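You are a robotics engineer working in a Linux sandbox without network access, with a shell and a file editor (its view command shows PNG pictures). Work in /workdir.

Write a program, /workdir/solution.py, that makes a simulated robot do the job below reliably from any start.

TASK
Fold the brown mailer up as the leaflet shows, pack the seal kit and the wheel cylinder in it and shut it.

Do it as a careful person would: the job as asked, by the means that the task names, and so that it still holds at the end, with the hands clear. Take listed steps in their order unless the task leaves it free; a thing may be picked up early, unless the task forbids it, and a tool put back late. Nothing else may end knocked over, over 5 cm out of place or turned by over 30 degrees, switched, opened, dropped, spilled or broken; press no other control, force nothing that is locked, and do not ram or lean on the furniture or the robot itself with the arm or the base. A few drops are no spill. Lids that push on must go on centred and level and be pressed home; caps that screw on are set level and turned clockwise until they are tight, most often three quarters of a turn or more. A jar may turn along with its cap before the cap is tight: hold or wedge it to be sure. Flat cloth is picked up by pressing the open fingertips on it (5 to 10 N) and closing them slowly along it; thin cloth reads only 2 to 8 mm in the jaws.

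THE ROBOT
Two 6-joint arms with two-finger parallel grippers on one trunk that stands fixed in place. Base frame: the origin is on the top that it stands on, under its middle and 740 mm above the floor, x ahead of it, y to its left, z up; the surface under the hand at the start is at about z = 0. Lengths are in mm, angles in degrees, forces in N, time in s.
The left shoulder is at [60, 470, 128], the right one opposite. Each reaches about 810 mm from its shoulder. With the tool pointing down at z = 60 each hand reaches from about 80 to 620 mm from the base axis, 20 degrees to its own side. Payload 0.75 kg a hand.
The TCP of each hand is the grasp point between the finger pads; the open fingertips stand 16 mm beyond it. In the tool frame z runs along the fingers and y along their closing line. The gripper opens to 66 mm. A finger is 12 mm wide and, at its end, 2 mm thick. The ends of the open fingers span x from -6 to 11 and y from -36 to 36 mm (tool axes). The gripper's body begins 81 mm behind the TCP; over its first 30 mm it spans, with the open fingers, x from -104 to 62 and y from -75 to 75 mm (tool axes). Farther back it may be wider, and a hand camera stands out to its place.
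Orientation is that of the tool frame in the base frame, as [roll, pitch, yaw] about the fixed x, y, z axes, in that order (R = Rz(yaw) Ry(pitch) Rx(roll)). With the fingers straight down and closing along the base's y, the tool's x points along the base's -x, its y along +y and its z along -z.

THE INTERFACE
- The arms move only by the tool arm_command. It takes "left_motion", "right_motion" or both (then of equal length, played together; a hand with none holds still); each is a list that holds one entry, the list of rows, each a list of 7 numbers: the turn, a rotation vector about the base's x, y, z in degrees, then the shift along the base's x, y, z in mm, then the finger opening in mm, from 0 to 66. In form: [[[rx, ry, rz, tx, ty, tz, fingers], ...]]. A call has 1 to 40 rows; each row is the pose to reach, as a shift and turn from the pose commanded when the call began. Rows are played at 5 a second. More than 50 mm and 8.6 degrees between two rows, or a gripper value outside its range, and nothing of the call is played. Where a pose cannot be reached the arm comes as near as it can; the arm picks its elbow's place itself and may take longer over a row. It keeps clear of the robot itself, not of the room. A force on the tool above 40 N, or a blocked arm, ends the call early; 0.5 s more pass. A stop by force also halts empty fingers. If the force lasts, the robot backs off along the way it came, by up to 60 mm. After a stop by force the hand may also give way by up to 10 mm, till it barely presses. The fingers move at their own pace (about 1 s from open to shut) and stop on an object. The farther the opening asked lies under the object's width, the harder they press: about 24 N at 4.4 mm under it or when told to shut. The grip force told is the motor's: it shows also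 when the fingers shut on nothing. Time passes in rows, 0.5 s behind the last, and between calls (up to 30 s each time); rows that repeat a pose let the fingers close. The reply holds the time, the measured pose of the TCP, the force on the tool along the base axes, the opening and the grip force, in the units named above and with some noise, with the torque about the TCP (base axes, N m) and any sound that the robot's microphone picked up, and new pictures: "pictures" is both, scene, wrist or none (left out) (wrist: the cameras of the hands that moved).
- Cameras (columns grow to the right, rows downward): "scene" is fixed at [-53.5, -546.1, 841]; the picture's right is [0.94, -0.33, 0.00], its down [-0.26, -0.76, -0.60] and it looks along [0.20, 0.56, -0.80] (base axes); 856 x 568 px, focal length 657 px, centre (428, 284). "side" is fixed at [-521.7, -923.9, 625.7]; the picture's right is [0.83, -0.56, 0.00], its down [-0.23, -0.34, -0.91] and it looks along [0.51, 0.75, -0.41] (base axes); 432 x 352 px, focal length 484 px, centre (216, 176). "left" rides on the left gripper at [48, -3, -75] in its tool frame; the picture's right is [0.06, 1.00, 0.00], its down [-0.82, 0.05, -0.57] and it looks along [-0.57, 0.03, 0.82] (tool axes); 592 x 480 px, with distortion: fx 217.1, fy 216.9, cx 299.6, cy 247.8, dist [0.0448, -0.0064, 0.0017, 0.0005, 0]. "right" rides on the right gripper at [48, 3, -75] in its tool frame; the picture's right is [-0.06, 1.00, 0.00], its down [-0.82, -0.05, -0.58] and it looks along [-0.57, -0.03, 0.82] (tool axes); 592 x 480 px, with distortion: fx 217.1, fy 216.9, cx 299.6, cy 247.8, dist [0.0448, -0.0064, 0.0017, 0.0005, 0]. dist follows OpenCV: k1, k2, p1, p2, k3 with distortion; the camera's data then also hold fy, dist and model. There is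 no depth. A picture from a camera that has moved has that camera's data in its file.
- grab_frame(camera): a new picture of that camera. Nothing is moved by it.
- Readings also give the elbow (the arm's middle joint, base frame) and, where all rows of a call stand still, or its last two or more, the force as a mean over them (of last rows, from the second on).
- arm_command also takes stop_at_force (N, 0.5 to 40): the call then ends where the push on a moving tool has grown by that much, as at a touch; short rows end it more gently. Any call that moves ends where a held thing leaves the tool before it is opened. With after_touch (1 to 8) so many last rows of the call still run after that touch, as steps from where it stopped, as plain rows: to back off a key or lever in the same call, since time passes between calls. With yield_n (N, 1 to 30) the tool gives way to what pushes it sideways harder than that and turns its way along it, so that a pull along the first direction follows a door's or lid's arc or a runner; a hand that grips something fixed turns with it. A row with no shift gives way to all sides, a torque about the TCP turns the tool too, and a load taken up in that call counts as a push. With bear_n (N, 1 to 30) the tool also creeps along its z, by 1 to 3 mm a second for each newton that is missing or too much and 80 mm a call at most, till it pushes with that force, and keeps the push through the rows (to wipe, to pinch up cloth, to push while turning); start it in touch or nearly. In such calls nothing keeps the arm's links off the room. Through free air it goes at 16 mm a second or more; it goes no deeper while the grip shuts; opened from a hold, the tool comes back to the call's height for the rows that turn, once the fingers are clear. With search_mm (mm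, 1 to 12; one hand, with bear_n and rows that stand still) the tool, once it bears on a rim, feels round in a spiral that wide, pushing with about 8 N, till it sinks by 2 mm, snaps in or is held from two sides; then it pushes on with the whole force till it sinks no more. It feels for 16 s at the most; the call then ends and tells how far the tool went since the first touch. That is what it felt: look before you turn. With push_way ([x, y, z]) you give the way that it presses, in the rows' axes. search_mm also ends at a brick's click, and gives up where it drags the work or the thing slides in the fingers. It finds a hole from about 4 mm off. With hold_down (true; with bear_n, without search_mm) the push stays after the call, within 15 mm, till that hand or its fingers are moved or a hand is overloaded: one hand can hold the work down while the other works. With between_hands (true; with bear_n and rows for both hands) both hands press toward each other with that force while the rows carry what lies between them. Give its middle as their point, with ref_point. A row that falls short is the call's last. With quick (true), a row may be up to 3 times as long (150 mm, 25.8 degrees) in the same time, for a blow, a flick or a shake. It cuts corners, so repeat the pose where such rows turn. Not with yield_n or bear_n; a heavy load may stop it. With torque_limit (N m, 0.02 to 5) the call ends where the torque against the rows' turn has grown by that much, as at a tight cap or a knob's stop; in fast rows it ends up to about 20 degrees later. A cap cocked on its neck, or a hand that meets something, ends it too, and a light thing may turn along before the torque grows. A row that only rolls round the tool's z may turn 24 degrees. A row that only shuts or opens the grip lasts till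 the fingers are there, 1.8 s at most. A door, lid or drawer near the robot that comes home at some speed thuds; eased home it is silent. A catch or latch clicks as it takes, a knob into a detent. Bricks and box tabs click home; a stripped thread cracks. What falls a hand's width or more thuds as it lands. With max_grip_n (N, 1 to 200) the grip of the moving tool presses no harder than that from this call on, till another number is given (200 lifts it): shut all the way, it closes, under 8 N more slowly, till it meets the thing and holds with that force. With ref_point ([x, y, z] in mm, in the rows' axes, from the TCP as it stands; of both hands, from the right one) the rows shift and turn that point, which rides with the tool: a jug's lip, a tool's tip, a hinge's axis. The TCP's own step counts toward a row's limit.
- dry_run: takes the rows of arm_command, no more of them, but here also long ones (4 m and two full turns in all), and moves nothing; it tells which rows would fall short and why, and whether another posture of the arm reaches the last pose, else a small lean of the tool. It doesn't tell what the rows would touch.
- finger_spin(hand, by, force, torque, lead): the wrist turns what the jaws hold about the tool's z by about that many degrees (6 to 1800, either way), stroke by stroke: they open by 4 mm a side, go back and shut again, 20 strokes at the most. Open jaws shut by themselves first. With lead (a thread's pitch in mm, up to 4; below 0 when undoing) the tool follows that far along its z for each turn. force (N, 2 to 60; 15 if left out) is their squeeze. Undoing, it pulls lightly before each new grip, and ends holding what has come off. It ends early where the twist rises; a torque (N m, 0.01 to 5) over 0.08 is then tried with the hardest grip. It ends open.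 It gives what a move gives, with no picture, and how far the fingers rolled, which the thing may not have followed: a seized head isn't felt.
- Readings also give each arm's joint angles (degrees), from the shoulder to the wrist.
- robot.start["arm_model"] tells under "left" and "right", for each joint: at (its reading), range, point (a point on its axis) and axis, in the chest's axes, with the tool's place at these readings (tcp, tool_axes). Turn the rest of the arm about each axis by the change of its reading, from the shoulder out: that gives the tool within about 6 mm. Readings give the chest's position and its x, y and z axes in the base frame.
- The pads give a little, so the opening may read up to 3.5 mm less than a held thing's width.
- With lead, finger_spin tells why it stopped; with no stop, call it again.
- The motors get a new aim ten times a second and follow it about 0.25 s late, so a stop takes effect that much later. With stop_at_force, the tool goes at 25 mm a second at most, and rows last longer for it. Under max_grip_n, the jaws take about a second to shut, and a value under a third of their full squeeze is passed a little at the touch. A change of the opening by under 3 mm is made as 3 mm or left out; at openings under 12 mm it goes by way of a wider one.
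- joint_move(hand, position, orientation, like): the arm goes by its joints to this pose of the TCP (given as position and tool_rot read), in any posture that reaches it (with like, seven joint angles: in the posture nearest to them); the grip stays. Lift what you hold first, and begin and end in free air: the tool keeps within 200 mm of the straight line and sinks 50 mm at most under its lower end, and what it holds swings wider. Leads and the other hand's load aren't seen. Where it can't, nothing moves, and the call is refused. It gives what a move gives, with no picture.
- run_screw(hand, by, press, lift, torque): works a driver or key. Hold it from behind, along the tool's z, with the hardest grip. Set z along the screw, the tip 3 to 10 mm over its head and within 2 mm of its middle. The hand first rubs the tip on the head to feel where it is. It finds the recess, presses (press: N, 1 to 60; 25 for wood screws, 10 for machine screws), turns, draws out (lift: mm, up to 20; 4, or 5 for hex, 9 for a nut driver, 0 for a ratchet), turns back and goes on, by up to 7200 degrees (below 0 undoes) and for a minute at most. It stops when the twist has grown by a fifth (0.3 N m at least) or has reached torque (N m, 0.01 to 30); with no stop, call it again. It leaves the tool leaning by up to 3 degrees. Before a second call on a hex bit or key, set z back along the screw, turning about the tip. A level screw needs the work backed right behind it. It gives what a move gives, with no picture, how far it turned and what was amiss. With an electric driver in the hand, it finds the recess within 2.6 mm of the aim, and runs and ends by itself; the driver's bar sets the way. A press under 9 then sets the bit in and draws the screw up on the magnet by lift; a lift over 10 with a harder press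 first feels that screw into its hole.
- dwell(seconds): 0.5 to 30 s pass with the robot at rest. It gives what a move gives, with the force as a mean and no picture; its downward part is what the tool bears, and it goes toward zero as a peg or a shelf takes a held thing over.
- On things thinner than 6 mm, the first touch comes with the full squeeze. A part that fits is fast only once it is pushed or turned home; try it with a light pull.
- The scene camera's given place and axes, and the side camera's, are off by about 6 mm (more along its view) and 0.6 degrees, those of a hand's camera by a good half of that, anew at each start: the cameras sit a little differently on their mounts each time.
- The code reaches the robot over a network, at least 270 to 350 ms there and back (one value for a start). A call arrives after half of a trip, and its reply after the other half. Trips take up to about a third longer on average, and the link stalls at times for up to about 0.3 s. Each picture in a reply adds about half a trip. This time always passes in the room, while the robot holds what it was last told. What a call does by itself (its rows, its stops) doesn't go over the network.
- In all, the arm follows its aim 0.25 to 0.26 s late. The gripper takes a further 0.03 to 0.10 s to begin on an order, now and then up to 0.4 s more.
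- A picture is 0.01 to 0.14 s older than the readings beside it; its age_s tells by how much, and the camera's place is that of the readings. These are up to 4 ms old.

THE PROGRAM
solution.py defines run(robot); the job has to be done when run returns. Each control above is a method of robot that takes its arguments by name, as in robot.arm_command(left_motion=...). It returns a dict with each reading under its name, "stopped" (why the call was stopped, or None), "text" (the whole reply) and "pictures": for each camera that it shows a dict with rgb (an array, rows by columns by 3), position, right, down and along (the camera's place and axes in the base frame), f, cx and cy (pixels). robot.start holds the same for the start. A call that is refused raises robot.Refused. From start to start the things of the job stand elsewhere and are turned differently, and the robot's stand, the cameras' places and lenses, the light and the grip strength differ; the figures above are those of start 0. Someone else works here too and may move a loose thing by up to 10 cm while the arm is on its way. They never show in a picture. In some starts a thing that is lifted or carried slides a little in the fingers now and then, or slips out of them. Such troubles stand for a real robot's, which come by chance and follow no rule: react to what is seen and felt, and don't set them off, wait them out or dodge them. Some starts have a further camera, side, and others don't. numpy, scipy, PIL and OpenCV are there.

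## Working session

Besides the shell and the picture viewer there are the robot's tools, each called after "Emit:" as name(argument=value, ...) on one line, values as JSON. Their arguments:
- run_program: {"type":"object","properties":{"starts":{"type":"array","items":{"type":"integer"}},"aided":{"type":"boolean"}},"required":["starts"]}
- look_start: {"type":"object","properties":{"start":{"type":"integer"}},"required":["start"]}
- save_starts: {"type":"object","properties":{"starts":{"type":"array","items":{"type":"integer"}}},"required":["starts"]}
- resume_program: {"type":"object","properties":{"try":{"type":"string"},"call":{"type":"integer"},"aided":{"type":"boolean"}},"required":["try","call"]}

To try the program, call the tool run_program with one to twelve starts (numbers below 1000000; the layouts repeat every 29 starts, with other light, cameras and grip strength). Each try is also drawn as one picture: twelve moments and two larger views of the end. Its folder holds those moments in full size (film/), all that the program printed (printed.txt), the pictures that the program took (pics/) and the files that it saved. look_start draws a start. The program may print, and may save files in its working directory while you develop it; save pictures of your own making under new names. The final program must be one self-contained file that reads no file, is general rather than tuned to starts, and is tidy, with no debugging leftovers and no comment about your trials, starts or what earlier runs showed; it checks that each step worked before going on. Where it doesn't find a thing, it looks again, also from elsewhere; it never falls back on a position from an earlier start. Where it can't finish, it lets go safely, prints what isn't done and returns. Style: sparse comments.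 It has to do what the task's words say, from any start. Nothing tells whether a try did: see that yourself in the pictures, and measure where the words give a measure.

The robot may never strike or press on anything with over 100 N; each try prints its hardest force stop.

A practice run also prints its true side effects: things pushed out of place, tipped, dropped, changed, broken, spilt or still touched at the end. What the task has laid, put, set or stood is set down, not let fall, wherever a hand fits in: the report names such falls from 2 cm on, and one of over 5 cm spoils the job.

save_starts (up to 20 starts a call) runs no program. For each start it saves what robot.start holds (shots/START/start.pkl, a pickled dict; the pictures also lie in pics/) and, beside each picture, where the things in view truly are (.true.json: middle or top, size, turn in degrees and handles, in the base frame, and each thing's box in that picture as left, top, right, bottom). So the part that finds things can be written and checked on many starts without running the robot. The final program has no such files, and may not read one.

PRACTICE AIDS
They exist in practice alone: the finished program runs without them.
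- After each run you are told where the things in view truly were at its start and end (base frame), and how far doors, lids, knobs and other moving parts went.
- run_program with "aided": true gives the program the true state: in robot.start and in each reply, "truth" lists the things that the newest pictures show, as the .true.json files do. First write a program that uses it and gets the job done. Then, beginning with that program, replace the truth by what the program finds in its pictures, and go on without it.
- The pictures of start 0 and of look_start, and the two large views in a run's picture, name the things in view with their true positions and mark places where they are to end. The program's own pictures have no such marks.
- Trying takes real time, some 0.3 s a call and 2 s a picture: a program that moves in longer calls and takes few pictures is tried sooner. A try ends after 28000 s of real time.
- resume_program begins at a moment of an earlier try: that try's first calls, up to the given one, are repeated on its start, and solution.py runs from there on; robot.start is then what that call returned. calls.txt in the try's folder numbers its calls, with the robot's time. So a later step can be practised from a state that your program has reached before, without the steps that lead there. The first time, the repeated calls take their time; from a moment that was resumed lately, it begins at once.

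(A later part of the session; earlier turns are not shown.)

View /tmp/v.png

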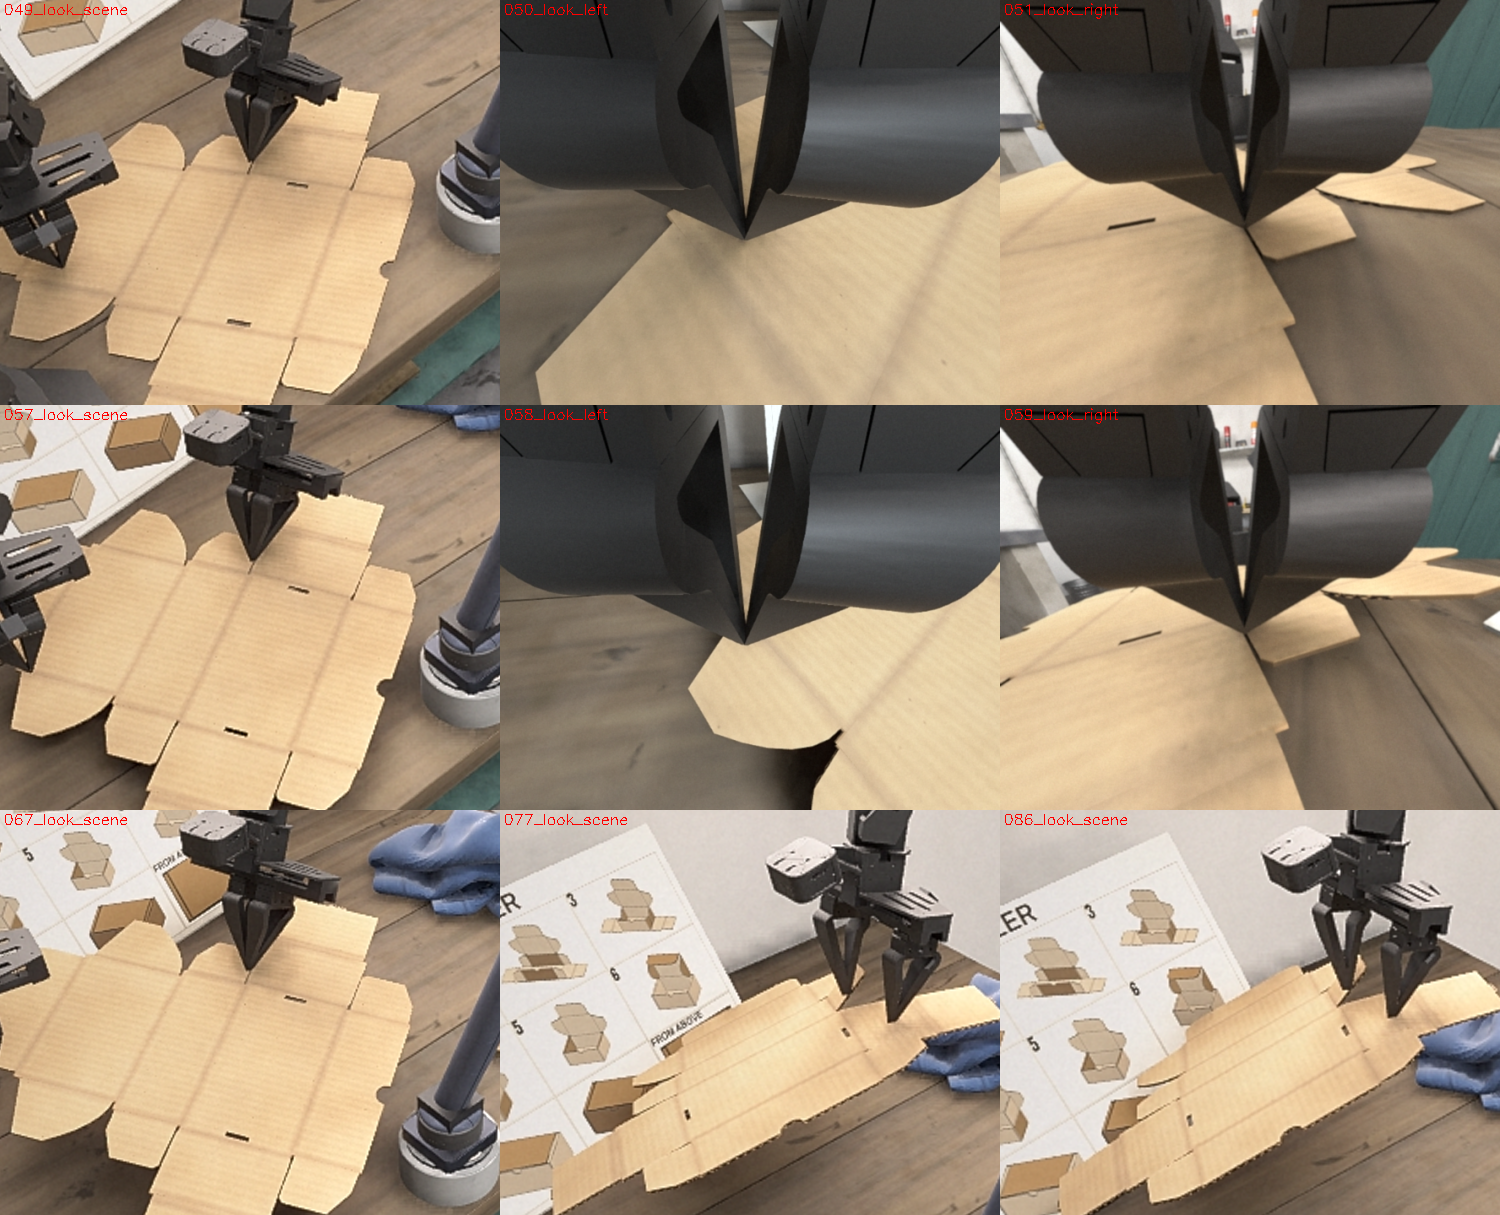

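```bash
cd /workdir; for r in runs/090_* runs/081_*; do awk -v r=$r '/^==/{s=$2} /stopped in row/{print r, s, $0; print "      prev:", p2; print "      prev:", p} {if ($0 !~ /seen|fine|look t|WRONG/) {p2=p; p=$0}}' $r/log.txt; done | cut -c1-190 | head -90
```

```text
runs/090_start16 turn1 33 >> stopped in row 3 (left hand): the force on the tool passed its limit at 40 N 
      prev: 29 moved l tip [50.9 89.   2.3] err [12.  -3.9 -0.7] F [16. -2. 12.] w 0.0
      prev: 29 moved r tip [196.4  11.9   5.1] err [-7.7  2.1 -2.4] F [ -2. -21.   9.] w 0.0
runs/090_start16 close 783 >> stopped in row 3 (left hand): the held thing left the tool
      prev: == tuck_down
      prev: == close
runs/090_start16 close 784 >> stopped in row 2 (left hand): the held thing left the tool
      prev: == close
      prev: 783 >> stopped in row 3 (left hand): the held thing left the tool
runs/090_start17 flips 114 >> stopped in row 9 (left hand): the held thing left the tool
      prev:     down out [-119.   -39.8    1.3] in [-53.  -39.1   1.9] tilt 1.8 F [-0.  3. 16.] w 66.0 0.6
      prev:     nip out [-117.7  -40.4   -0.4] in [-54.2 -39.9   1.9] tilt 2.9 F [ 9. 13. 20.] w 63.5 7.5
runs/090_start17 flips 115 >> stopped in row 1 (left hand): the held thing left the tool
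      prev:     nip out [-117.7  -40.4   -0.4] in [-54.2 -39.9   1.9] tilt 2.9 F [ 9. 13. 20.] w 63.5 7.5
      prev: 114 >> stopped in row 9 (left hand): the held thing left the tool
runs/090_start17 pack 636 >> stopped in row 2 (right hand): the held thing left the tool
      prev: 625 lifted t 995.0 ([268.0, 61.0, 2.0], 2.0, 0) front=89 lid=-11 tuck=16 fearL=90 bearL=90 outerL=90 topL=80 innerL=99 fearR=90 topR=81
      prev:   slide 6
runs/090_start17 close 771 >> stopped in row 2 (left hand): the held thing left the tool
      prev: == tuck_down
      prev: == close
runs/090_start17 close 837 >> stopped in row 3 (right hand): the force on the tool passed its limit at 44 N 
      prev: 821 blocked t 1292.2 ([282.0, -24.0, 2.0], 1.0, 0) front=89 lid=79 tuck=99 fearL=90 bearL=90 wingL=93 outerL=90 topL=81 innerL=98 fearR=90 wingR=94 topR=82
      prev:   ASTRAY
runs/090_start17 close 856 >> stopped in row 2 (right hand): the force on the tool passed its limit at 52 N 
      prev: 840 blocked t 1321.2 ([292.0, -15.0, 2.0], 4.0, 0) front=89 back=89 lid=86 tuck=93 wingL=92 topL=81 fearR=90 bearR=90 wingR=94 outerR=90 topR=82 innerR=98
      prev:   ASTRAY
runs/090_start23 turn1 33 >> stopped in row 3 (left hand): the force on the tool passed its limit at 40 N 
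      prev: 29 moved l tip [-77.3  61.5   2.1] err [ 9.6 -5.  -0.9] F [12. -4. 11.] w 0.0
      prev: 29 moved r tip [ 54.3 -26.6   5.9] err [-6.6  1.9 -1.6] F [ -0. -20.  10.] w 0.0
runs/090_start23 turn1 53 >> stopped in row 4 (left hand): the force on the tool passed its limit at 40 N 
      prev: 49 moved l tip [132.2 130.9   2.3] err [ 7.4 -8.6 -0.7] F [ 9. -9. 14.] w 0.0
      prev: 49 moved r tip [146.7 -47.6   5.8] err [-11.8   8.9  -1.7] F [-16. -17.   8.] w 0.0
runs/090_start25 turn1 33 >> stopped in row 3 (left hand): the force on the tool passed its limit at 42 N 
      prev: 29 moved l tip [ 46.1 132.5   2.2] err [ 9.6 -4.9 -0.8] F [11. -7. 14.] w 0.0
      prev: 29 moved r tip [201.1  63.3   5.1] err [-7.4  1.1 -2.4] F [  0. -24.  11.] w 0.0
runs/090_start25 turn1 52 >> stopped in row 3 (left hand): the force on the tool passed its limit at 40 N 
      prev: 48 moved l tip [157.5 140.3   2.4] err [ 8.1 -6.5 -0.6] F [10. -9. 14.] w 0.0
      prev: 48 moved r tip [128.6 -57.    3.4] err [-12.3   6.3  -4.1] F [-15. -20.  11.] w 0.0
runs/090_start26 close 741 >> stopped in row 2 (left hand): the held thing left the tool
      prev: == tuck_down
      prev: == close
runs/090_start27 turn1 33 >> stopped in row 4 (left hand): the force on the tool passed its limit at 40 N 
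      prev: 29 moved l tip [36.8 88.5  2.1] err [11.1 -3.1 -0.9] F [16. -2. 14.] w 0.0
      prev: 29 moved r tip [192.3  22.5   5.6] err [-4.   1.1 -1.9] F [  2. -22.   9.] w 0.0
runs/090_start31 turn1 33 >> stopped in row 4 (left hand): the force on the tool passed its limit at 40 N 
      prev: 29 moved l tip [129.3 164.4   2.8] err [12.  -4.8 -0.2] F [15. -8. 15.] w 0.0
      prev: 29 moved r tip [214.7   9.    5.1] err [-3.5  0.3 -2.4] F [ -6. -25.  11.] w 0.0
runs/081_start12 side_overR 400 >> stopped in row 2 (right hand): the held thing left the tool
      prev:     lack [ 1.8 -0.6 -0. ] lag [0.4 0.5 4.1] F [8. 9. 3.] other [-3.  5. 22.]
      prev: == side_overR
runs/081_start13 side_overL 576 >> stopped in row 5 (left hand): the held thing left the tool
      prev: UNREACHABLE left [268.4 118.8  32.2] [ 57.5   5.4 135.4  61.5   5.4 173.5] 45.71327921253673
      prev: UNREACHABLE left [268.3 119.1  30.2] [ 57.9   6.6 135.5  62.1   4.1 173.5] 60.92174300092314
runs/081_start13 side_overL 578 >> stopped in row 4 (left hand): the held thing left the tool
      prev: UNREACHABLE left [268.2 122.2  24.6] [ 58.    6.4 135.9  62.    3.7 173.5] 47.431275774798095
      prev: UNREACHABLE left [268.1 123.1  23.1] [ 58.4   7.5 136.1  62.6   2.5 173.5] 63.164602048512194
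runs/081_start13 side_overL 603 >> stopped in row 3 (left hand): the held thing left the tool
      prev: UNREACHABLE left [266.3 126.1  34.3] [  57.3    6.4  120.9 -173.5  -32.6   51.7] 11.172865514895577
      prev: UNREACHABLE left [266.1 128.4  29.3] [  57.1    7.1  121.2 -173.5  -32.3   51.6] 22.355612109660527
runs/081_start4 side_overL 501 >> stopped in row 3 (left hand): the held thing left the tool
      prev: 484 under l tip [ -3.9 204.8   7.1] err [2.1 0.1 1.1] F [-9.  6.  3.] w 66.1
      prev: == side_overL
runs/081_start4 side_overL 503 >> stopped in row 2 (left hand): the held thing left the tool
      prev: == side_overL
      prev: 501 >> stopped in row 3 (left hand): the held thing left the tool
runs/081_start4 side_overL 505 >> stopped in row 2 (left hand): the held thing left the tool
      prev: 501 >> stopped in row 3 (left hand): the held thing left the tool
      prev: 503 >> stopped in row 2 (left hand): the held thing left the tool
runs/081_start5 turn1 33 >> stopped in row 6 (right hand): the force on the tool passed its limit at 40 N 
      prev: 29 moved l tip [153.3  71.8   2.6] err [ -0.4 -13.9  -0.4] F [  1. -19.  11.] w 0.0
      prev: 29 moved r tip [  78.9 -111.     5.4] err [ 3.3  2.4 -2.1] F [-12.  -7.  10.] w 0.0
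runs/081_start5 flips 96 >> stopped in row 9 (left hand): the held thing left the tool
      prev:     down out [-119.5  -37.8    0.7] in [-53.7 -37.3   1.8] tilt 1.8 F [-2. -1. 17.] w 65.9 0.1
      prev:     nip out [-118.2  -39.     0. ] in [-54.7 -38.5   2. ] tilt 2.2 F [13. 15. 18.] w 63.6 7.4
runs/081_start8 turn1 33 >> stopped in row 4 (left hand): the force on the tool passed its limit at 40 N 
      prev: 29 moved l tip [27.3 85.4  2.3] err [11.2 -3.3 -0.7] F [15. -2. 17.] w 0.0
      prev: 29 moved r tip [179.8  10.7   5.3] err [-5.6  0.4 -2.2] F [  1. -23.  10.] w 0.0
runs/081_start8 side_overR 398 >> stopped in row 3 (right hand): the held thing left the tool
      prev:     lack [ 0.2  0.1 -1.2] lag [1.2 0.2 5.9] F [ -9. -10.  -6.] other [-1.  3. 22.]
      prev: == side_overR
runs/081_start8 side_overR 400 >> stopped in row 2 (right hand): the held thing left the tool
      prev: == side_overR
      prev: 398 >> stopped in row 3 (right hand): the held thing left the tool
runs/081_start80 side_overL 540 >> stopped in row 2 (left hand): the held thing left the tool
      prev: 521 under l tip [ -0.4 202.6   9.5] err [ 5.6 -2.2  3.9] F [-10.   6.   2.] w 65.8
      prev: == side_overL
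runs/081_start80 side_overL 577 >> stopped in row 3 (left hand): the held thing left the tool
      prev: UNREACHABLE left [276.6 141.5  20.5] [ 49.    5.1 134.8  49.6  14.2 173.5] 43.61689376018096
      prev: UNREACHABLE left [276.6 142.4  19.7] [ 49.1   5.8 135.1  49.7  13.2 173.5] 58.30939257177425
```

```bash
cd /workdir; for r in runs/090_*; do echo $r; awk '/^== turn1/{p=1} /^== flips/{p=0} p' $r/log.txt | grep -E 'stage|UNREACH' | cut -c1-170; done; cat dev/box.py; sed -n 1,40p dev/see.py
```

```text
runs/090_start16
  stage 0.5 [ 92. 166.   0.] 11.54192661771009 [110.  70.   3.] [ 160. -110.    3.] 166.35589217936985
  stage 0.7 [115.6 166.    0. ] 39.688952270908594 [190.  40.   3.] [  40. -110.    3.] 170.80929823114414
  stage 1 [148. 166.   0.] 53.0 [240.  40.   3.] [ -30. -190.    3.] 343.99068496017196
runs/090_start17
  stage 0.7 [108. 166.   0.] 35.44345391404698 [40. 30.  3.] [   0. -150.    3.] 169.83984916038378
  stage 1 [148. 166.   0.] 53.0 [200. -10.   3.] [ -30. -190.    3.] 272.585280350812
runs/090_start19
  stage 1 [148. 166.   0.] 53.0 [230.  20.   3.] [ -30. -180.    3.] 296.221610983074
  stage 1 [148. 166.   0.] 53.0 [250.  30.   3.] [ -30. -190.    3.] 354.74950165520283
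runs/090_start20
  stage 0.7 [106.9 166.    0. ] 34.7795217037967 [60. 50.  3.] [  20. -130.    3.] 170.66036640515057
  stage 1 [148. 166.   0.] 53.0 [210.   0.   3.] [ -30. -190.    3.] 283.57956141289645
  stage 1 [148. 166.   0.] 53.0 [250.  30.   3.] [ -30. -190.    3.] 355.1059216054231
runs/090_start23
  stage 0.5 [ 92. 166.   0.] 10.92496956861811 [60. 70.  3.] [  90. -110.    3.] 169.56521903339356
  stage 1 [148. 166.   0.] 53.0 [160.  40.   3.] [  30. -110.    3.] 166.06764492464345
  stage 1 [148. 166.   0.] 53.0 [250.  30.   3.] [ -30. -190.    3.] 355.3510809661628
runs/090_start25
  stage 0.5 [ 92. 166.   0.] 10.043817288531358 [100.  80.   3.] [ 160. -100.    3.] 166.77736411711643
  stage 0.7 [113.1 166.    0. ] 38.374088420782606 [190.  50.   3.] [  50. -110.    3.] 169.92844256432184
runs/090_start26
  stage 1 [148. 166.   0.] 53.0 [170. -20.   3.] [ -30. -180.    3.] 228.49143551592854
runs/090_start27
  stage 0.5 [ 92. 166.   0.] 7.801315211770714 [110.  70.   3.] [ 160. -110.    3.] 171.54713474052693
  stage 0.7 [114.2 166.    0. ] 38.95076346153315 [190.  40.   3.] [  40. -110.    3.] 165.2510967186075
  stage 1 [148. 166.   0.] 53.0 [230.  30.   3.] [ -30. -190.    3.] 332.12724812332783
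runs/090_start28
  stage 0.7 [112.4 166.    0. ] 37.98772051865855 [80. 50.  3.] [  20. -120.    3.] 170.9138106258937
  stage 1 [148. 166.   0.] 53.0 [190. -20.   3.] [ -30. -190.    3.] 262.0735691131855
runs/090_start30
  stage 1 [148. 166.   0.] 53.0 [250.  30.   3.] [ -30. -180.    3.] 338.63424163050814
runs/090_start31
  stage 0.5 [ 92. 166.   0.] 16.652033072149834 [190.  80.   3.] [ 160. -110.    3.] 168.77309509417367
  stage 1 [148. 166.   0.] 53.0 [200.  20.   3.] [  20. -110.    3.] 173.98393958246007
UNREACHABLE right [274.8 142.7  19. ] [ 66.8  68.5  12.3  11.5  85.6 -41.4] 43.594915964118414
runs/090_start32
  stage 0.5 [ 92. 166.   0.] 15.178385271189867 [70. 70.  3.] [  80. -110.    3.] 169.97551860874822
  stage 1 [148. 166.   0.] 53.0 [190.  30.   3.] [  30. -110.    3.] 171.07877814659597
UNREACHABLE right [303.5 170.    7.5] [ 63.6  68.5  19.4  18.   73.  -45.6] 89.22181835725115
  stage 1 [148. 166.   0.] 53.0 [250.  40.   3.] [ -30. -190.    3.] 361.25595695478887
def mirrored(half): return half + [(u, -v) for u, v in half[::-1] if v]
def panels():
    """name: (parent, point on the crease, way in which the flat panel points, outline)"""
    P = dict(base=(None, (0, 0), (1, 0), mirrored([(-51.5, 88.2), (51.5, 88.2)])),
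             front=('base', (-51.5, 0), (-1, 0), mirrored([(-106, 0), (-109, 7.4), (-116.6, 10.5), (-116.6, 85), (-51.5, 85)])),
             back=('base', (51.5, 0), (1, 0), mirrored([(51.5, 85), (116.5, 85)])),
             lid=('back', (116.5, 0), (1, 0), mirrored([(116.5, 77), (216.1, 77)])),
             tuck=('lid', (216.1, 0), (1, 0), mirrored([(216.1, 72.6), (255, 72.4), (263, 70), (268.5, 65.6), (272.3, 60), (274.2, 52)])))
    ear = [(54.5, 85), (58, 132.3), (98.4, 132.3), (113, 106.3), (114.8, 85)]
    wing = [(120, 77), (124.5, 97.7), (131.8, 108.4), (141, 118), (150.7, 126), (160.3, 132.8), (189.5, 132.9), (209, 77)]
    band = lambda w0, v0, w1, v1: [(-w0, v0), (-w1, v1), (w1, v1), (w0, v0)]
    for s, n in ((1, 'L'), (-1, 'R')):
        for name, parent, v, poly in (('fear', 'front', 85, [(-u, v) for u, v in ear]), ('bear', 'back', 85, ear), ('wing', 'lid', 77, wing),
                                      ('outer', 'base', 88.2, band(52.9, 88.2, 52.9, 153.2)), ('top', 'outer' + n, 153.2, band(48.7, 153.2, 48.7, 160)),
                                      ('inner', 'top' + n, 160, band(48.7, 160, 45.7, 223))):
            P[name + n] = (parent, (0, s * v), (0, s), [(u, s * v) for u, v in poly])
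    return P
PANELS = panels()
class Mailer:
    """Pose and crease angles. Its frame: origin under the middle of the floor, u toward the lid, v to the left."""
    def __init__(s):
        s.p, s.yaw, s.angle = np.zeros(3), 0., dict.fromkeys(PANELS, 0.)
    def at(s, *p): return s.p + Rz(s.yaw) @ A(*p)
    def way(s, *p): return Rz(s.yaw) @ A(*p)
    def local(s, p): return (p - s.p) @ Rz(s.yaw)
    def aim(s, heading, tilt, roll=0): return aim(heading + s.yaw, tilt, roll)
    def frames(s, **angle):
        F = {}
        for name, (parent, at, out, _) in PANELS.items():
            if parent is None: F[name] = Rz(s.yaw), s.p; continue
            R, t = F[parent]; h = A(*at, 1.5); Q = rotv(A(out[1], -out[0], 0) * angle.get(name, s.angle[name]))
            F[name] = R @ Q, t + R @ (h - Q @ h)
        return F
    def on(s, name, u, v, z=1.5, **angle):
        R, t = s.frames(**angle)[name]; return R @ A(u, v, z) + t
def survey():
    """Points along the panels' edges with their outward normals, a map of the flat blank, and which crease moves which panel."""
    rim, chart, moves = [], np.full((500, 500), -1, np.int16), np.eye(len(PANELS), dtype=bool)
    for k, (parent, _, _, shape) in enumerate(PANELS.values()):
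        shape = np.array(shape, float); cv2.fillPoly(chart, [np.int32((shape + CHART) * 16)], k, shift=4)
        sense = np.sign(cv2.contourArea(np.float32(shape), True))
        for a, b in zip(shape, np.roll(shape, -1, 0)):
            length = np.linalg.norm(b - a); t = (b - a) / length; n = int(length / 6.5)
            rim += [(k, *(a + t * length * (i + .5) / n), t[1] * sense, -t[0] * sense) for i in range(n)]
        if parent: moves[:, k] |= moves[:, list(PANELS).index(parent)]
    rim = np.array(rim); return rim[:, 0].astype(int), rim[:, 1:3], rim[:, 3:], chart, moves
CHART = A(170, 250)
RIM_PANEL, RIM_AT, RIM_OUT, PANEL_MAP, MOVES = survey()
CREASE_AT = np.array([(*p[1], 1.5) for p in PANELS.values()])
CREASE_WAY = np.array([(p[2][1], -p[2][0], 0) for p in PANELS.values()], float)
def twists(axes, points):
    """Shift and turn, per degree, of turns about axes through points."""
    return np.radians(np.c_[np.cross(points, axes), axes])
def free_twists(R, p): return np.r_[np.c_[R.T, np.zeros((3, 3))], twists(R.T, p)]
class Guess:
    """Unknowns, with what is expected of them."""
    def __init__(s, mean, doubt):
        s.mean = np.array(mean, float); s.x = s.mean.copy(); s.doubt = np.zeros_like(s.x) + doubt; s.left = s.doubt.copy()
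def layout(place, bends):
    """The frames of all panels."""
    m = Mailer(); m.p, m.yaw, m.angle = A(*place[:2], 0), place[2], dict(zip(PANELS, bends))
    return [np.array(k) for k in zip(*m.frames().values())]
class View:
    """A picture without distortion. rig holds the errors of joints, foot and mount, own what is left of them in this picture."""
    def __init__(s, c, rig, hand, hidden, slack):
        U, _, V = np.linalg.svd(np.array([c['right'], c['down'], c['along']], float).T); R, p = U @ V, np.array(c['position'], float)
        s.K = np.array([[c['f'], 0, c['cx']], [0, c.get('fy', c['f']), c['cy']], [0, 0, 1.]]); s.rgb = np.asarray(c['rgb'])
        s.mask = np.zeros(s.rgb.shape[:2], np.uint8)
        if 'dist' in c:
            flat = cv2.undistort(np.dstack([s.rgb, s.mask + 255]), s.K, np.array(c['dist'], float)); s.rgb, s.mask = flat[..., :3].copy(), cv2.dilate(np.uint8(flat[..., 3] < 255), None)
        s.rig, s.hand, s.hidden, s.own = rig, hand, hidden, Guess(np.zeros(6), np.repeat(slack, 3))
        if hand: s.q = hand.q(); p0, R0 = hand.kin.fk(s.q); R, p = R0.T @ R, (p - p0) @ R0
        s.mount = R, p; s.update()
        light = cv2.GaussianBlur(np.log(s.rgb.astype(np.float32) + 10), (0, 0), .6)
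        for hull in hidden: s.cover(hull)
```

```bash
cd /workdir; sed -n 622,645p runs/090_start17/calls.txt | tr '\n' ';'; ls runs/090_start17/pics | grep -v json | awk 'NR>0' | tr '\n' ' ' | tail -c 1500; echo; grep -h -E 'PLACED|slide|down r|grip r' runs/090_*/log.txt | cut -c1-140
```

```text
622 989.3 s arm_command;623 992.1 s arm_command;624 995.0 s arm_command;625 995.3 s grab_frame;626 996.5 s arm_command;627 1000.9 s arm_command;628 1002.3 s arm_command;629 1002.6 s grab_frame;630 1003.2 s grab_frame;631 1003.7 s grab_frame;632 1005.5 s arm_command;633 1006.7 s arm_command;634 1008.0 s arm_command;635 1008.3 s grab_frame;636 1010.2 s arm_command;637 1011.5 s arm_command;638 1012.7 s arm_command;639 1014.5 s arm_command;640 1015.8 s arm_command;641 1017.2 s arm_command;642 1019.0 s arm_command;643 1023.1 s arm_command;644 1023.4 s grab_frame;645 1024.7 s arm_command;png 525_left.png 526_right.png 546_scene.png 547_left.png 548_right.png 556_scene.png 557_left.png 558_right.png 563_scene.png 564_left.png 565_right.png 582_scene.png 583_left.png 584_right.png 588_scene.png 589_left.png 590_right.png 593_right.png 596_right.png 598_right.png 613_right.png 617_scene.png 618_left.png 619_right.png 623_right.png 635_right.png 636_scene.png 639_right.png 642_right.png 644_right.png 654_right.png 658_scene.png 659_left.png 660_right.png 664_right.png 673_right.png 676_right.png 679_right.png 682_right.png 685_right.png 688_right.png 689_right.png 690_scene.png 693_scene.png 694_left.png 695_right.png 698_scene.png 699_left.png 700_right.png 706_scene.png 707_left.png 708_right.png 727_scene.png 728_left.png 729_right.png 736_scene.png 737_left.png 738_right.png 744_scene.png 745_left.png 746_right.png 765_scene.png 766_left.png 767_right.png 770_scene.png 771_left.png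 772_right.png 784_scene.png 785_left.png 786_right.png 793_scene.png 794_left.png 795_right.png 817_scene.png 818_left.png 819_right.png 822_scene.png 823_left.png 824_right.png 845_scene.png 846_left.png 847_right.png 848_scene.png 849_left.png 850_right.png 855_scene.png 856_left.png 857_right.png 860_scene.png 861_left.png 862_right.png 867_scene.png 868_left.png 869_right.png 874_scene.png 875_left.png 876_right.png 879_scene.png 880_left.png 881_right.png 886_scene.png 887_left.png 888_right.png 893_scene.png 894_left.png 895_right.png 896_scene.png 897_left.png 898_right.png 
595 grip r tip [-250.2 -307.5   15.4] err [-0.9  2.1  0.8] F [-1. -2. -1.] w 44.0
  slide 3
618 down r tip [  0.6 -18.4   7.5] err [-0.4  0.6  2.9] F [ 1.  3. 10.] w 44.0
  PLACED seal kit (array([  0.8, -14.4,  11. ]), -179.0, 0)
643 grip r tip [-163.1 -337.    18.5] err [ 0.2  0.4 -1. ] F [-0.  1. -0.] w 30.6
  slide 0
667 down r tip [17.8 36.8 10.7] err [ 0.8 -0.2  2.4] F [1. 3. 5.] w 30.1
  PLACED wheel cylinder (array([ 0.4, 45.5, 16. ]), -178.0, 0)
582 grip r tip [-135.3 -263.    15.3] err [2.3 2.3 1.3] F [-1. -4.  0.] w 44.0
  slide 6
603 down r tip [  0.1 -19.   11.3] err [ 2.1 -0.   3. ] F [ 2.  5. 10.] w 44.0
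  PLACED seal kit (array([  0. , -17.2,  11. ]), 1.0, 0)
623 grip r tip [-229.6 -262.7   23.5] err [-0.3  3.5  1.4] F [ 0. -6.  1.] w 30.4
  slide 6
  PLACED wheel cylinder (array([ 9. , 48.4, 16. ]), -6.0, 0)
574 grip r tip [-174.6 -320.3   15. ] err [2.8 3.2 1.2] F [-1.  2. -1.] w 44.0
  slide 3
598 down r tip [  0.4 -19.2   5.1] err [-0.6 -0.1  2.2] F [ 1.  6. 12.] w 44.0
  PLACED seal kit (array([  1.9, -21.9,  11. ]), 0.0, 0)
622 grip r tip [-197.6 -235.    17.6] err [ 0.1 -0.1 -0.8] F [-3. -7.  4.] w 30.6
  slide -8
641 down r tip [26.5 36.8 23.1] err [ 1.5 -0.2  5.8] F [-0. -1.  6.] w 29.5
  PLACED wheel cylinder (array([ 5.7, 28.8, 16. ]), -7.0, 0)
673 grip r tip [-175.4 -378.1   26.5] err [-0.1  0.3  1.4] F [ 1.  2. -3.] w 44.2
  slide 4
690 down r tip [  2.7 -19.3  16.8] err [ 2.7 -0.2  4.9] F [-1.  8. 14.] w 44.2
  PLACED seal kit (array([  0.9, -20.4,  11. ]), -180.0, 0)
713 grip r tip [-128.7 -298.1   18.3] err [-0.6  2.8 -0.3] F [-1.  1.  0.] w 30.4
  slide 0
738 down r tip [17.8 38.7  9.8] err [0.8 1.7 3.3] F [-1.  3.  8.] w 30.1
  PLACED wheel cylinder (array([ 3.3, 43.8, 16. ]), -179.0, 0)
584 grip r tip [-138.1 -236.    12.8] err [-0.2  0.6 -1.4] F [-1. -7.  3.] w 44.1
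  slide 1
606 down r tip [  4.2 -19.4   9.4] err [ 1.2 -0.4  4.7] F [-0.  3. 10.] w 44.1
  PLACED seal kit (array([  2.5, -22.9,  11. ]), 180.0, 0)
631 grip r tip [-150.1 -323.9   18.7] err [ 0.5  1.4 -0.7] F [-1. -5.  0.] w 30.4
  slide 0
656 down r tip [18.7 37.4 10.4] err [1.7 0.4 3.9] F [-1.  0.  8.] w 30.0
  PLACED wheel cylinder (array([ 4.6, 39.4, 16. ]), 179.0, 0)
556 grip r tip [-227.3 -301.6   12.6] err [-0.3  0.6 -1.7] F [ 2. -9.  4.] w 44.3
  slide 0
581 down r tip [  3.1 -18.    4.1] err [-0.9  1.1  3. ] F [3. 9. 9.] w 44.3
  PLACED seal kit (array([ -1.7, -15.8,  11. ]), -180.0, 0)
603 grip r tip [-203.1 -218.    18.3] err [ 0.1 -0.  -0.9] F [ 1. -2. -1.] w 30.6
  slide -2
627 down r tip [17.3 38.8  9.4] err [-1.7  1.8  2.9] F [0. 3. 7.] w 30.6
  PLACED wheel cylinder (array([-3.8, 47.6, 16. ]), 179.0, 0)
583 grip r tip [-119. -279.   15.] err [0.6 2.7 0.8] F [-1. -3. -1.] w 44.0
  slide 3
607 down r tip [  2.7 -19.    5.7] err [1.7 0.  2.8] F [-2.  5. 10.] w 44.0
  PLACED seal kit (array([ -0.3, -20.4,  11. ]), 0.0, 0)
629 grip r tip [-211.2 -272.3   17.9] err [ 1.8  0.7 -1.4] F [-0. -9.  4.] w 30.4
  slide 0
654 down r tip [16.3 37.9  8.9] err [-0.7  0.9  4.2] F [0. 4. 8.] w 30.1
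  PLACED wheel cylinder (array([-6.2, 30.9, 16. ]), -6.0, 0)
581 grip r tip [-139.4 -242.3   16.5] err [1.1 5.4 2.9] F [ 1. -2. -0.] w 44.2
  slide 3
601 down r tip [  1.6 -19.3   7.3] err [ 0.6 -0.3  2.6] F [0. 4. 9.] w 44.2
  PLACED seal kit (array([ -4.3, -15.6,  11. ]), 0.0, 0)
629 grip r tip [-154.3 -336.2   20.1] err [-0.7  3.4  1.2] F [-1. -1.  0.] w 30.2
  slide -5
648 down r tip [23.1 37.2 22.9] err [1.2 0.2 5.6] F [2. 3. 5.] w 29.4
  PLACED wheel cylinder (array([ 1.7, 36.3, 16. ]), -4.0, 0)
562 grip r tip [-191.5 -228.3   13.6] err [ 1.2  0.7 -0.1] F [-1. -1.  0.] w 43.9
  slide 0
587 down r tip [  4.1 -18.4   4.1] err [0.1 0.6 3. ] F [-1.  0.  9.] w 43.9
  PLACED seal kit (array([  0.1, -17.4,  11. ]), -179.0, 0)
612 grip r tip [-163.8 -314.1   17.3] err [ 0.  0. -1.] F [-1. -6.  4.] w 30.6
  slide 0
636 down r tip [17.4 38.6 10.9] err [0.5 1.6 2.6] F [0. 0. 5.] w 29.9
  PLACED wheel cylinder (array([-0.6, 46.4, 16. ]), 179.0, 0)
589 grip r tip [-164.1 -282.3   13.6] err [ 0.7  2.  -0.3] F [-0. -6.  2.] w 43.9
  slide 1
613 down r tip [  3.9 -18.5   6.8] err [0.9 0.5 3.9] F [ 4. 16. 14.] w 43.9
  PLACED seal kit (array([  7.9, -17.1,  11. ]), -1.0, 0)
635 grip r tip [-254.3 -301.7   18.5] err [ 1.1 -0.8 -1.2] F [-3. 10.  0.] w 30.4
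  slide -1
661 down r tip [18.  38.3  9.2] err [-0.   1.3  4.5] F [1. 7. 8.] w 30.2
  PLACED wheel cylinder (array([ 4.8, 33.5, 16. ]), -2.0, 0)
602 grip r tip [-239.5 -249.5   12.3] err [-0.2  0.8 -1.8] F [-1. -3.  7.] w 43.9
  slide 0
627 down r tip [  1.9 -18.3   3.5] err [-2.1  0.7  2.5] F [0. 6. 9.] w 43.9
  PLACED seal kit (array([ -2.5, -23.7,  11. ]), -2.0, 0)
649 grip r tip [-152.5 -274.    17.2] err [ 0.1  0.6 -1.8] F [-2.  9.  1.] w 30.6
  slide 0
673 down r tip [17.  38.  10.4] err [-0.   1.   3.9] F [ 1.  9. 11.] w 29.9
  PLACED wheel cylinder (array([ 0.2, 41.4, 16. ]), 180.0, 0)
```

```bash
cd /workdir; python3 - <<'E'
import cv2,numpy as np
d='runs/090_start17/pics/'
import os
fs=['654_right','658_scene','660_right','664_right','689_right','690_scene']
ims=[]
for f in fs:
    im=cv2.imread(d+f+'.png')
    if 'scene' in f: im=cv2.resize(im[60:360,330:700],(592,480))
    else: im=np.ascontiguousarray(im[::-1,::-1])
    cv2.putText(im,f,(3,14),0,.5,(0,0,255),1); ims.append(im)
cv2.imwrite('/tmp/v.png',np.vstack([np.hstack(ims[:3]),np.hstack(ims[3:])]))
E
cat runs/090_start17/pics/664_right.json | head -c 600
```

```text
(no output)
```

View /tmp/v.png

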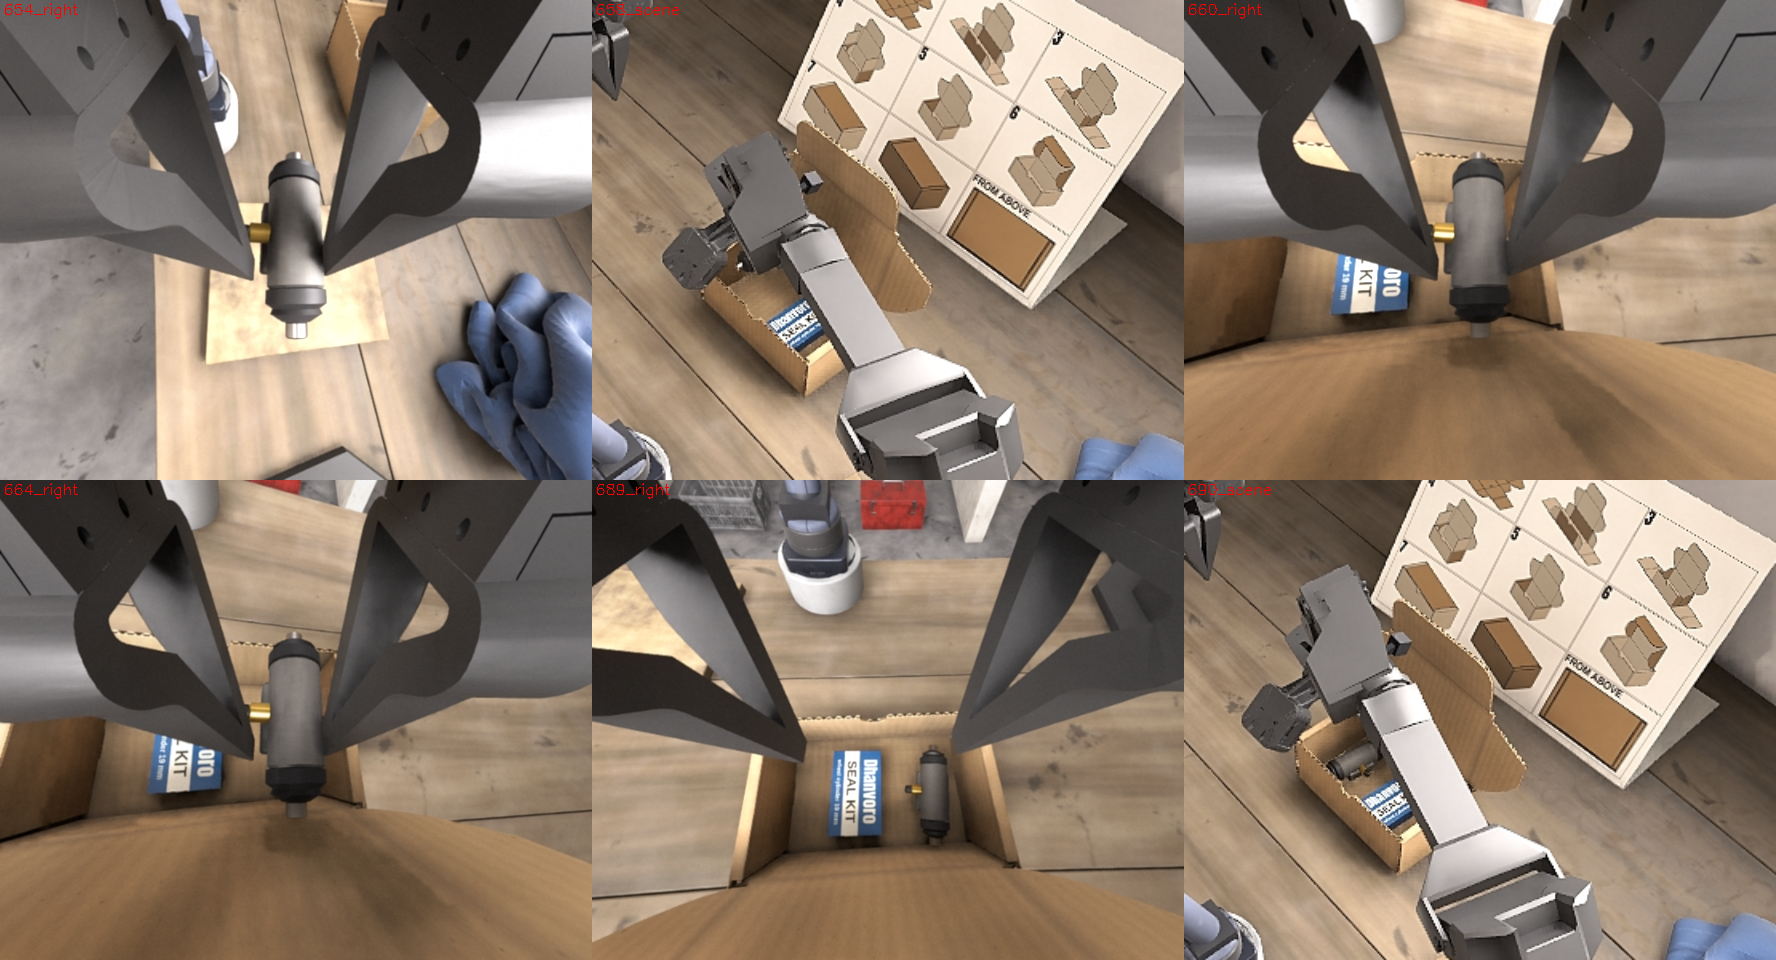

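```bash
cd /workdir; for r in runs/090_* runs/081_*; do echo $r $(grep -E 'sank' $r/log.txt | sed 's/  sank//; s/  */ /g' | cut -c1-70 | sed -n '1p;3p'); done; grep -h 'sight error' runs/090_start{17,19,20,28}/log.txt | tr '\n' ';'; awk '/^== pack/{p=1} p' runs/090_start20/log.txt | head -12 | cut -c1-200
```

```text
runs/090_start16 [ 19.4 -249.2 13.1] lag 0.1 3.3 [ 0.8 3.2 23. ] [ 107.6 -279.3 18. ] lag 0.0 2.8 [-1.5 0.8 20.8]
runs/090_start17 [ 138.5 -209.4 12.5] lag -0.6 2.7 [-1.1 2.2 15.7] [ 47.3 -213. 20.6] lag -0.4 1.8 [-1.7 1.7 11.4]
runs/090_start19 [ 94.9 -265.5 12.4] lag -1.0 2.5 [ 0.3 -0.5 23.1] [ 73. -176.3 16.9] lag -0.7 1.7 [ 2.5 2.9 12.3]
runs/090_start20 [ 93.4 -313.8 23.5] lag 0.0 2.5 [-1.7 -1.1 7.5] [ 140. -235.8 17.1] lag 0.5 3.7 [-6.1 -2.5 22.7]
runs/090_start23 [ 127.2 -178.9 12.7] lag -0.3 2.9 [ 2.6 0.6 17.4] [ 116.6 -268.7 17.9] lag -0.1 2.7 [ 3. 1.3 16.8]
runs/090_start25
runs/090_start26 [ 42.2 -244. 12.8] lag 1.8 4.8 [-0.3 0.1 18.7] [ 66.8 -159.3 17.7] lag -0.0 2.5 [-0.8 -0.3 15.9]
runs/090_start27 [ 147.5 -223. 12.6] lag 0.4 2.8 [ 1. 1.3 16.9] [ 54.9 -214.3 17.9] lag -0.2 2.6 [-3.3 0.4 15.6]
runs/090_start28 [ 131.5 -186.6 12.1] lag 0.6 4.1 [-1.1 -0.3 19.3] [ 118.8 -278. 17.4] lag 0.4 4.0 [ -3.9 -11.8 33. ]
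runs/090_start30 [ 78.4 -168.9 12.2] lag 0.3 2.4 [ 0.6 1.4 14.5] [ 108.4 -254.1 16.8] lag 0.4 3.4 [ 2.1 2.6 21.5]
runs/090_start31 [ 104.3 -226.6 12.4] lag 0.2 2.6 [ 0. -0.4 13.5] [ 13.7 -242. 18.3] lag 0.5 3.1 [-2.3 1.3 12.1]
runs/090_start32 [ 20.9 -184.9 12.5] lag -0.1 2.7 [-0.2 -7.7 18.5] [ 109.6 -213.8 17.5] lag 0.1 2.3 [ 0.6 2.1 16.3]
runs/081_start12 [ 47.2 -219.2 11.6] lag 2.0 5.3 [ 2.4 -1.9 26.3]
runs/081_start13
runs/081_start15
runs/081_start4 [ 125.8 -273.8 12.3] lag 0.3 2.5 [ 1.9 -1.1 17.2] [ 86.2 -192. 18.3] lag 1.1 3.1 [-0.2 2.6 9.8]
runs/081_start5 [ 152.1 -167.5 12.3] lag -0.5 2.5 [-0.1 4. 20.1] [ 87.4 -229.7 17.5] lag -0.8 2.3 [-2.8 -2.5 21.1]
runs/081_start8 [ 140.7 -208.5 13. ] lag -2.0 1.4 [ 1.6 0.5 16. ] [ 49.8 -192.6 18.1] lag -0.1 2.9 [-2.3 2.9 15.6]
runs/081_start80
runs/081_start9 [ 112.6 -165.6 12.3] lag 0.1 2.5 [ 2.3 1.4 17.2] [ 137.3 -254.3 17.4] lag -0.0 2.1 [ 0.1 1.6 15.8]
  sight error [1.4 0.7 0. ] 0;  sight error [0.8 1.1 0. ] -1;  sight error [0.1 1.2 0. ] -1;  sight error [2.7 2.2 0. ] -1;  sight error [1.7 2.  0. ] 0;  sight error [1.3 1.6 0. ] -1;  sight error [ 0.9 -4.2  0. ] 0;  sight error [-2.9 -3.   0. ] 0;  sight error [-5.6 -1.8  0. ] 1;  sight error [-5.8 -2.1  0. ] 1;  sight error [-2.  -1.7  0. ] 0;  sight error [-3.2 -2.1  0. ] 1;  sight error [-3.6 -2.6  0. ] 0;  sight error [ 2.3 -1.1  0. ] 1;  sight error [ 2.  -1.3  0. ] 0;  sight error [ 2.7 -1.3  0. ] 0;  sight error [ 1.3 -0.7  0. ] 1;  sight error [ 1.  -0.7  0. ] 0;  sight error [ 1.7 -0.9  0. ] 0;  sight error [2.  0.9 0. ] -1;  sight error [1.4 0.7 0. ] -1;  sight error [0.9 0.3 0. ] 0;  sight error [ 2.  -0.7  0. ] -1;  sight error [ 1.6 -0.8  0. ] -1;  sight error [ 1.1 -0.8  0. ] -1;== pack
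  seek seal kit []
  sight error [ 2.3 -1.1  0. ] 1
  seek seal kit [[array([  90.3, -313.1,   12. ]), np.float64(-21.429058447827295)]]
  sight error [ 2.  -1.3  0. ] 0
  sight 110 [[array([  90.6, -313.1,   12. ]), np.float64(-21.516282030122227)]]
  sight error [ 2.7 -1.3  0. ] 0
  sight 48 [[array([  89.9, -312.8,   12. ]), np.float64(-21.71420767995091)]]
665 >> right hand out of reach, approached as far as the arm can: row 3 (row 3: the arm would meet the robot's body; short by 6.0 mm and 0.0 degrees)
  sank [  93.4 -313.8   23.5] lag 0.0 2.5 [-1.7 -1.1  7.5]
673 grip r tip [-175.4 -378.1   26.5] err [-0.1  0.3  1.4] F [ 1.  2. -3.] w 44.2
675 lifted t 1111.4 ([265.0, 66.0, 2.0], 1.0, 0) front=89 back=89 lid=-12 tuck=16 fearL=89 bearL=89 outerL=90 topL=82 innerL=97
```

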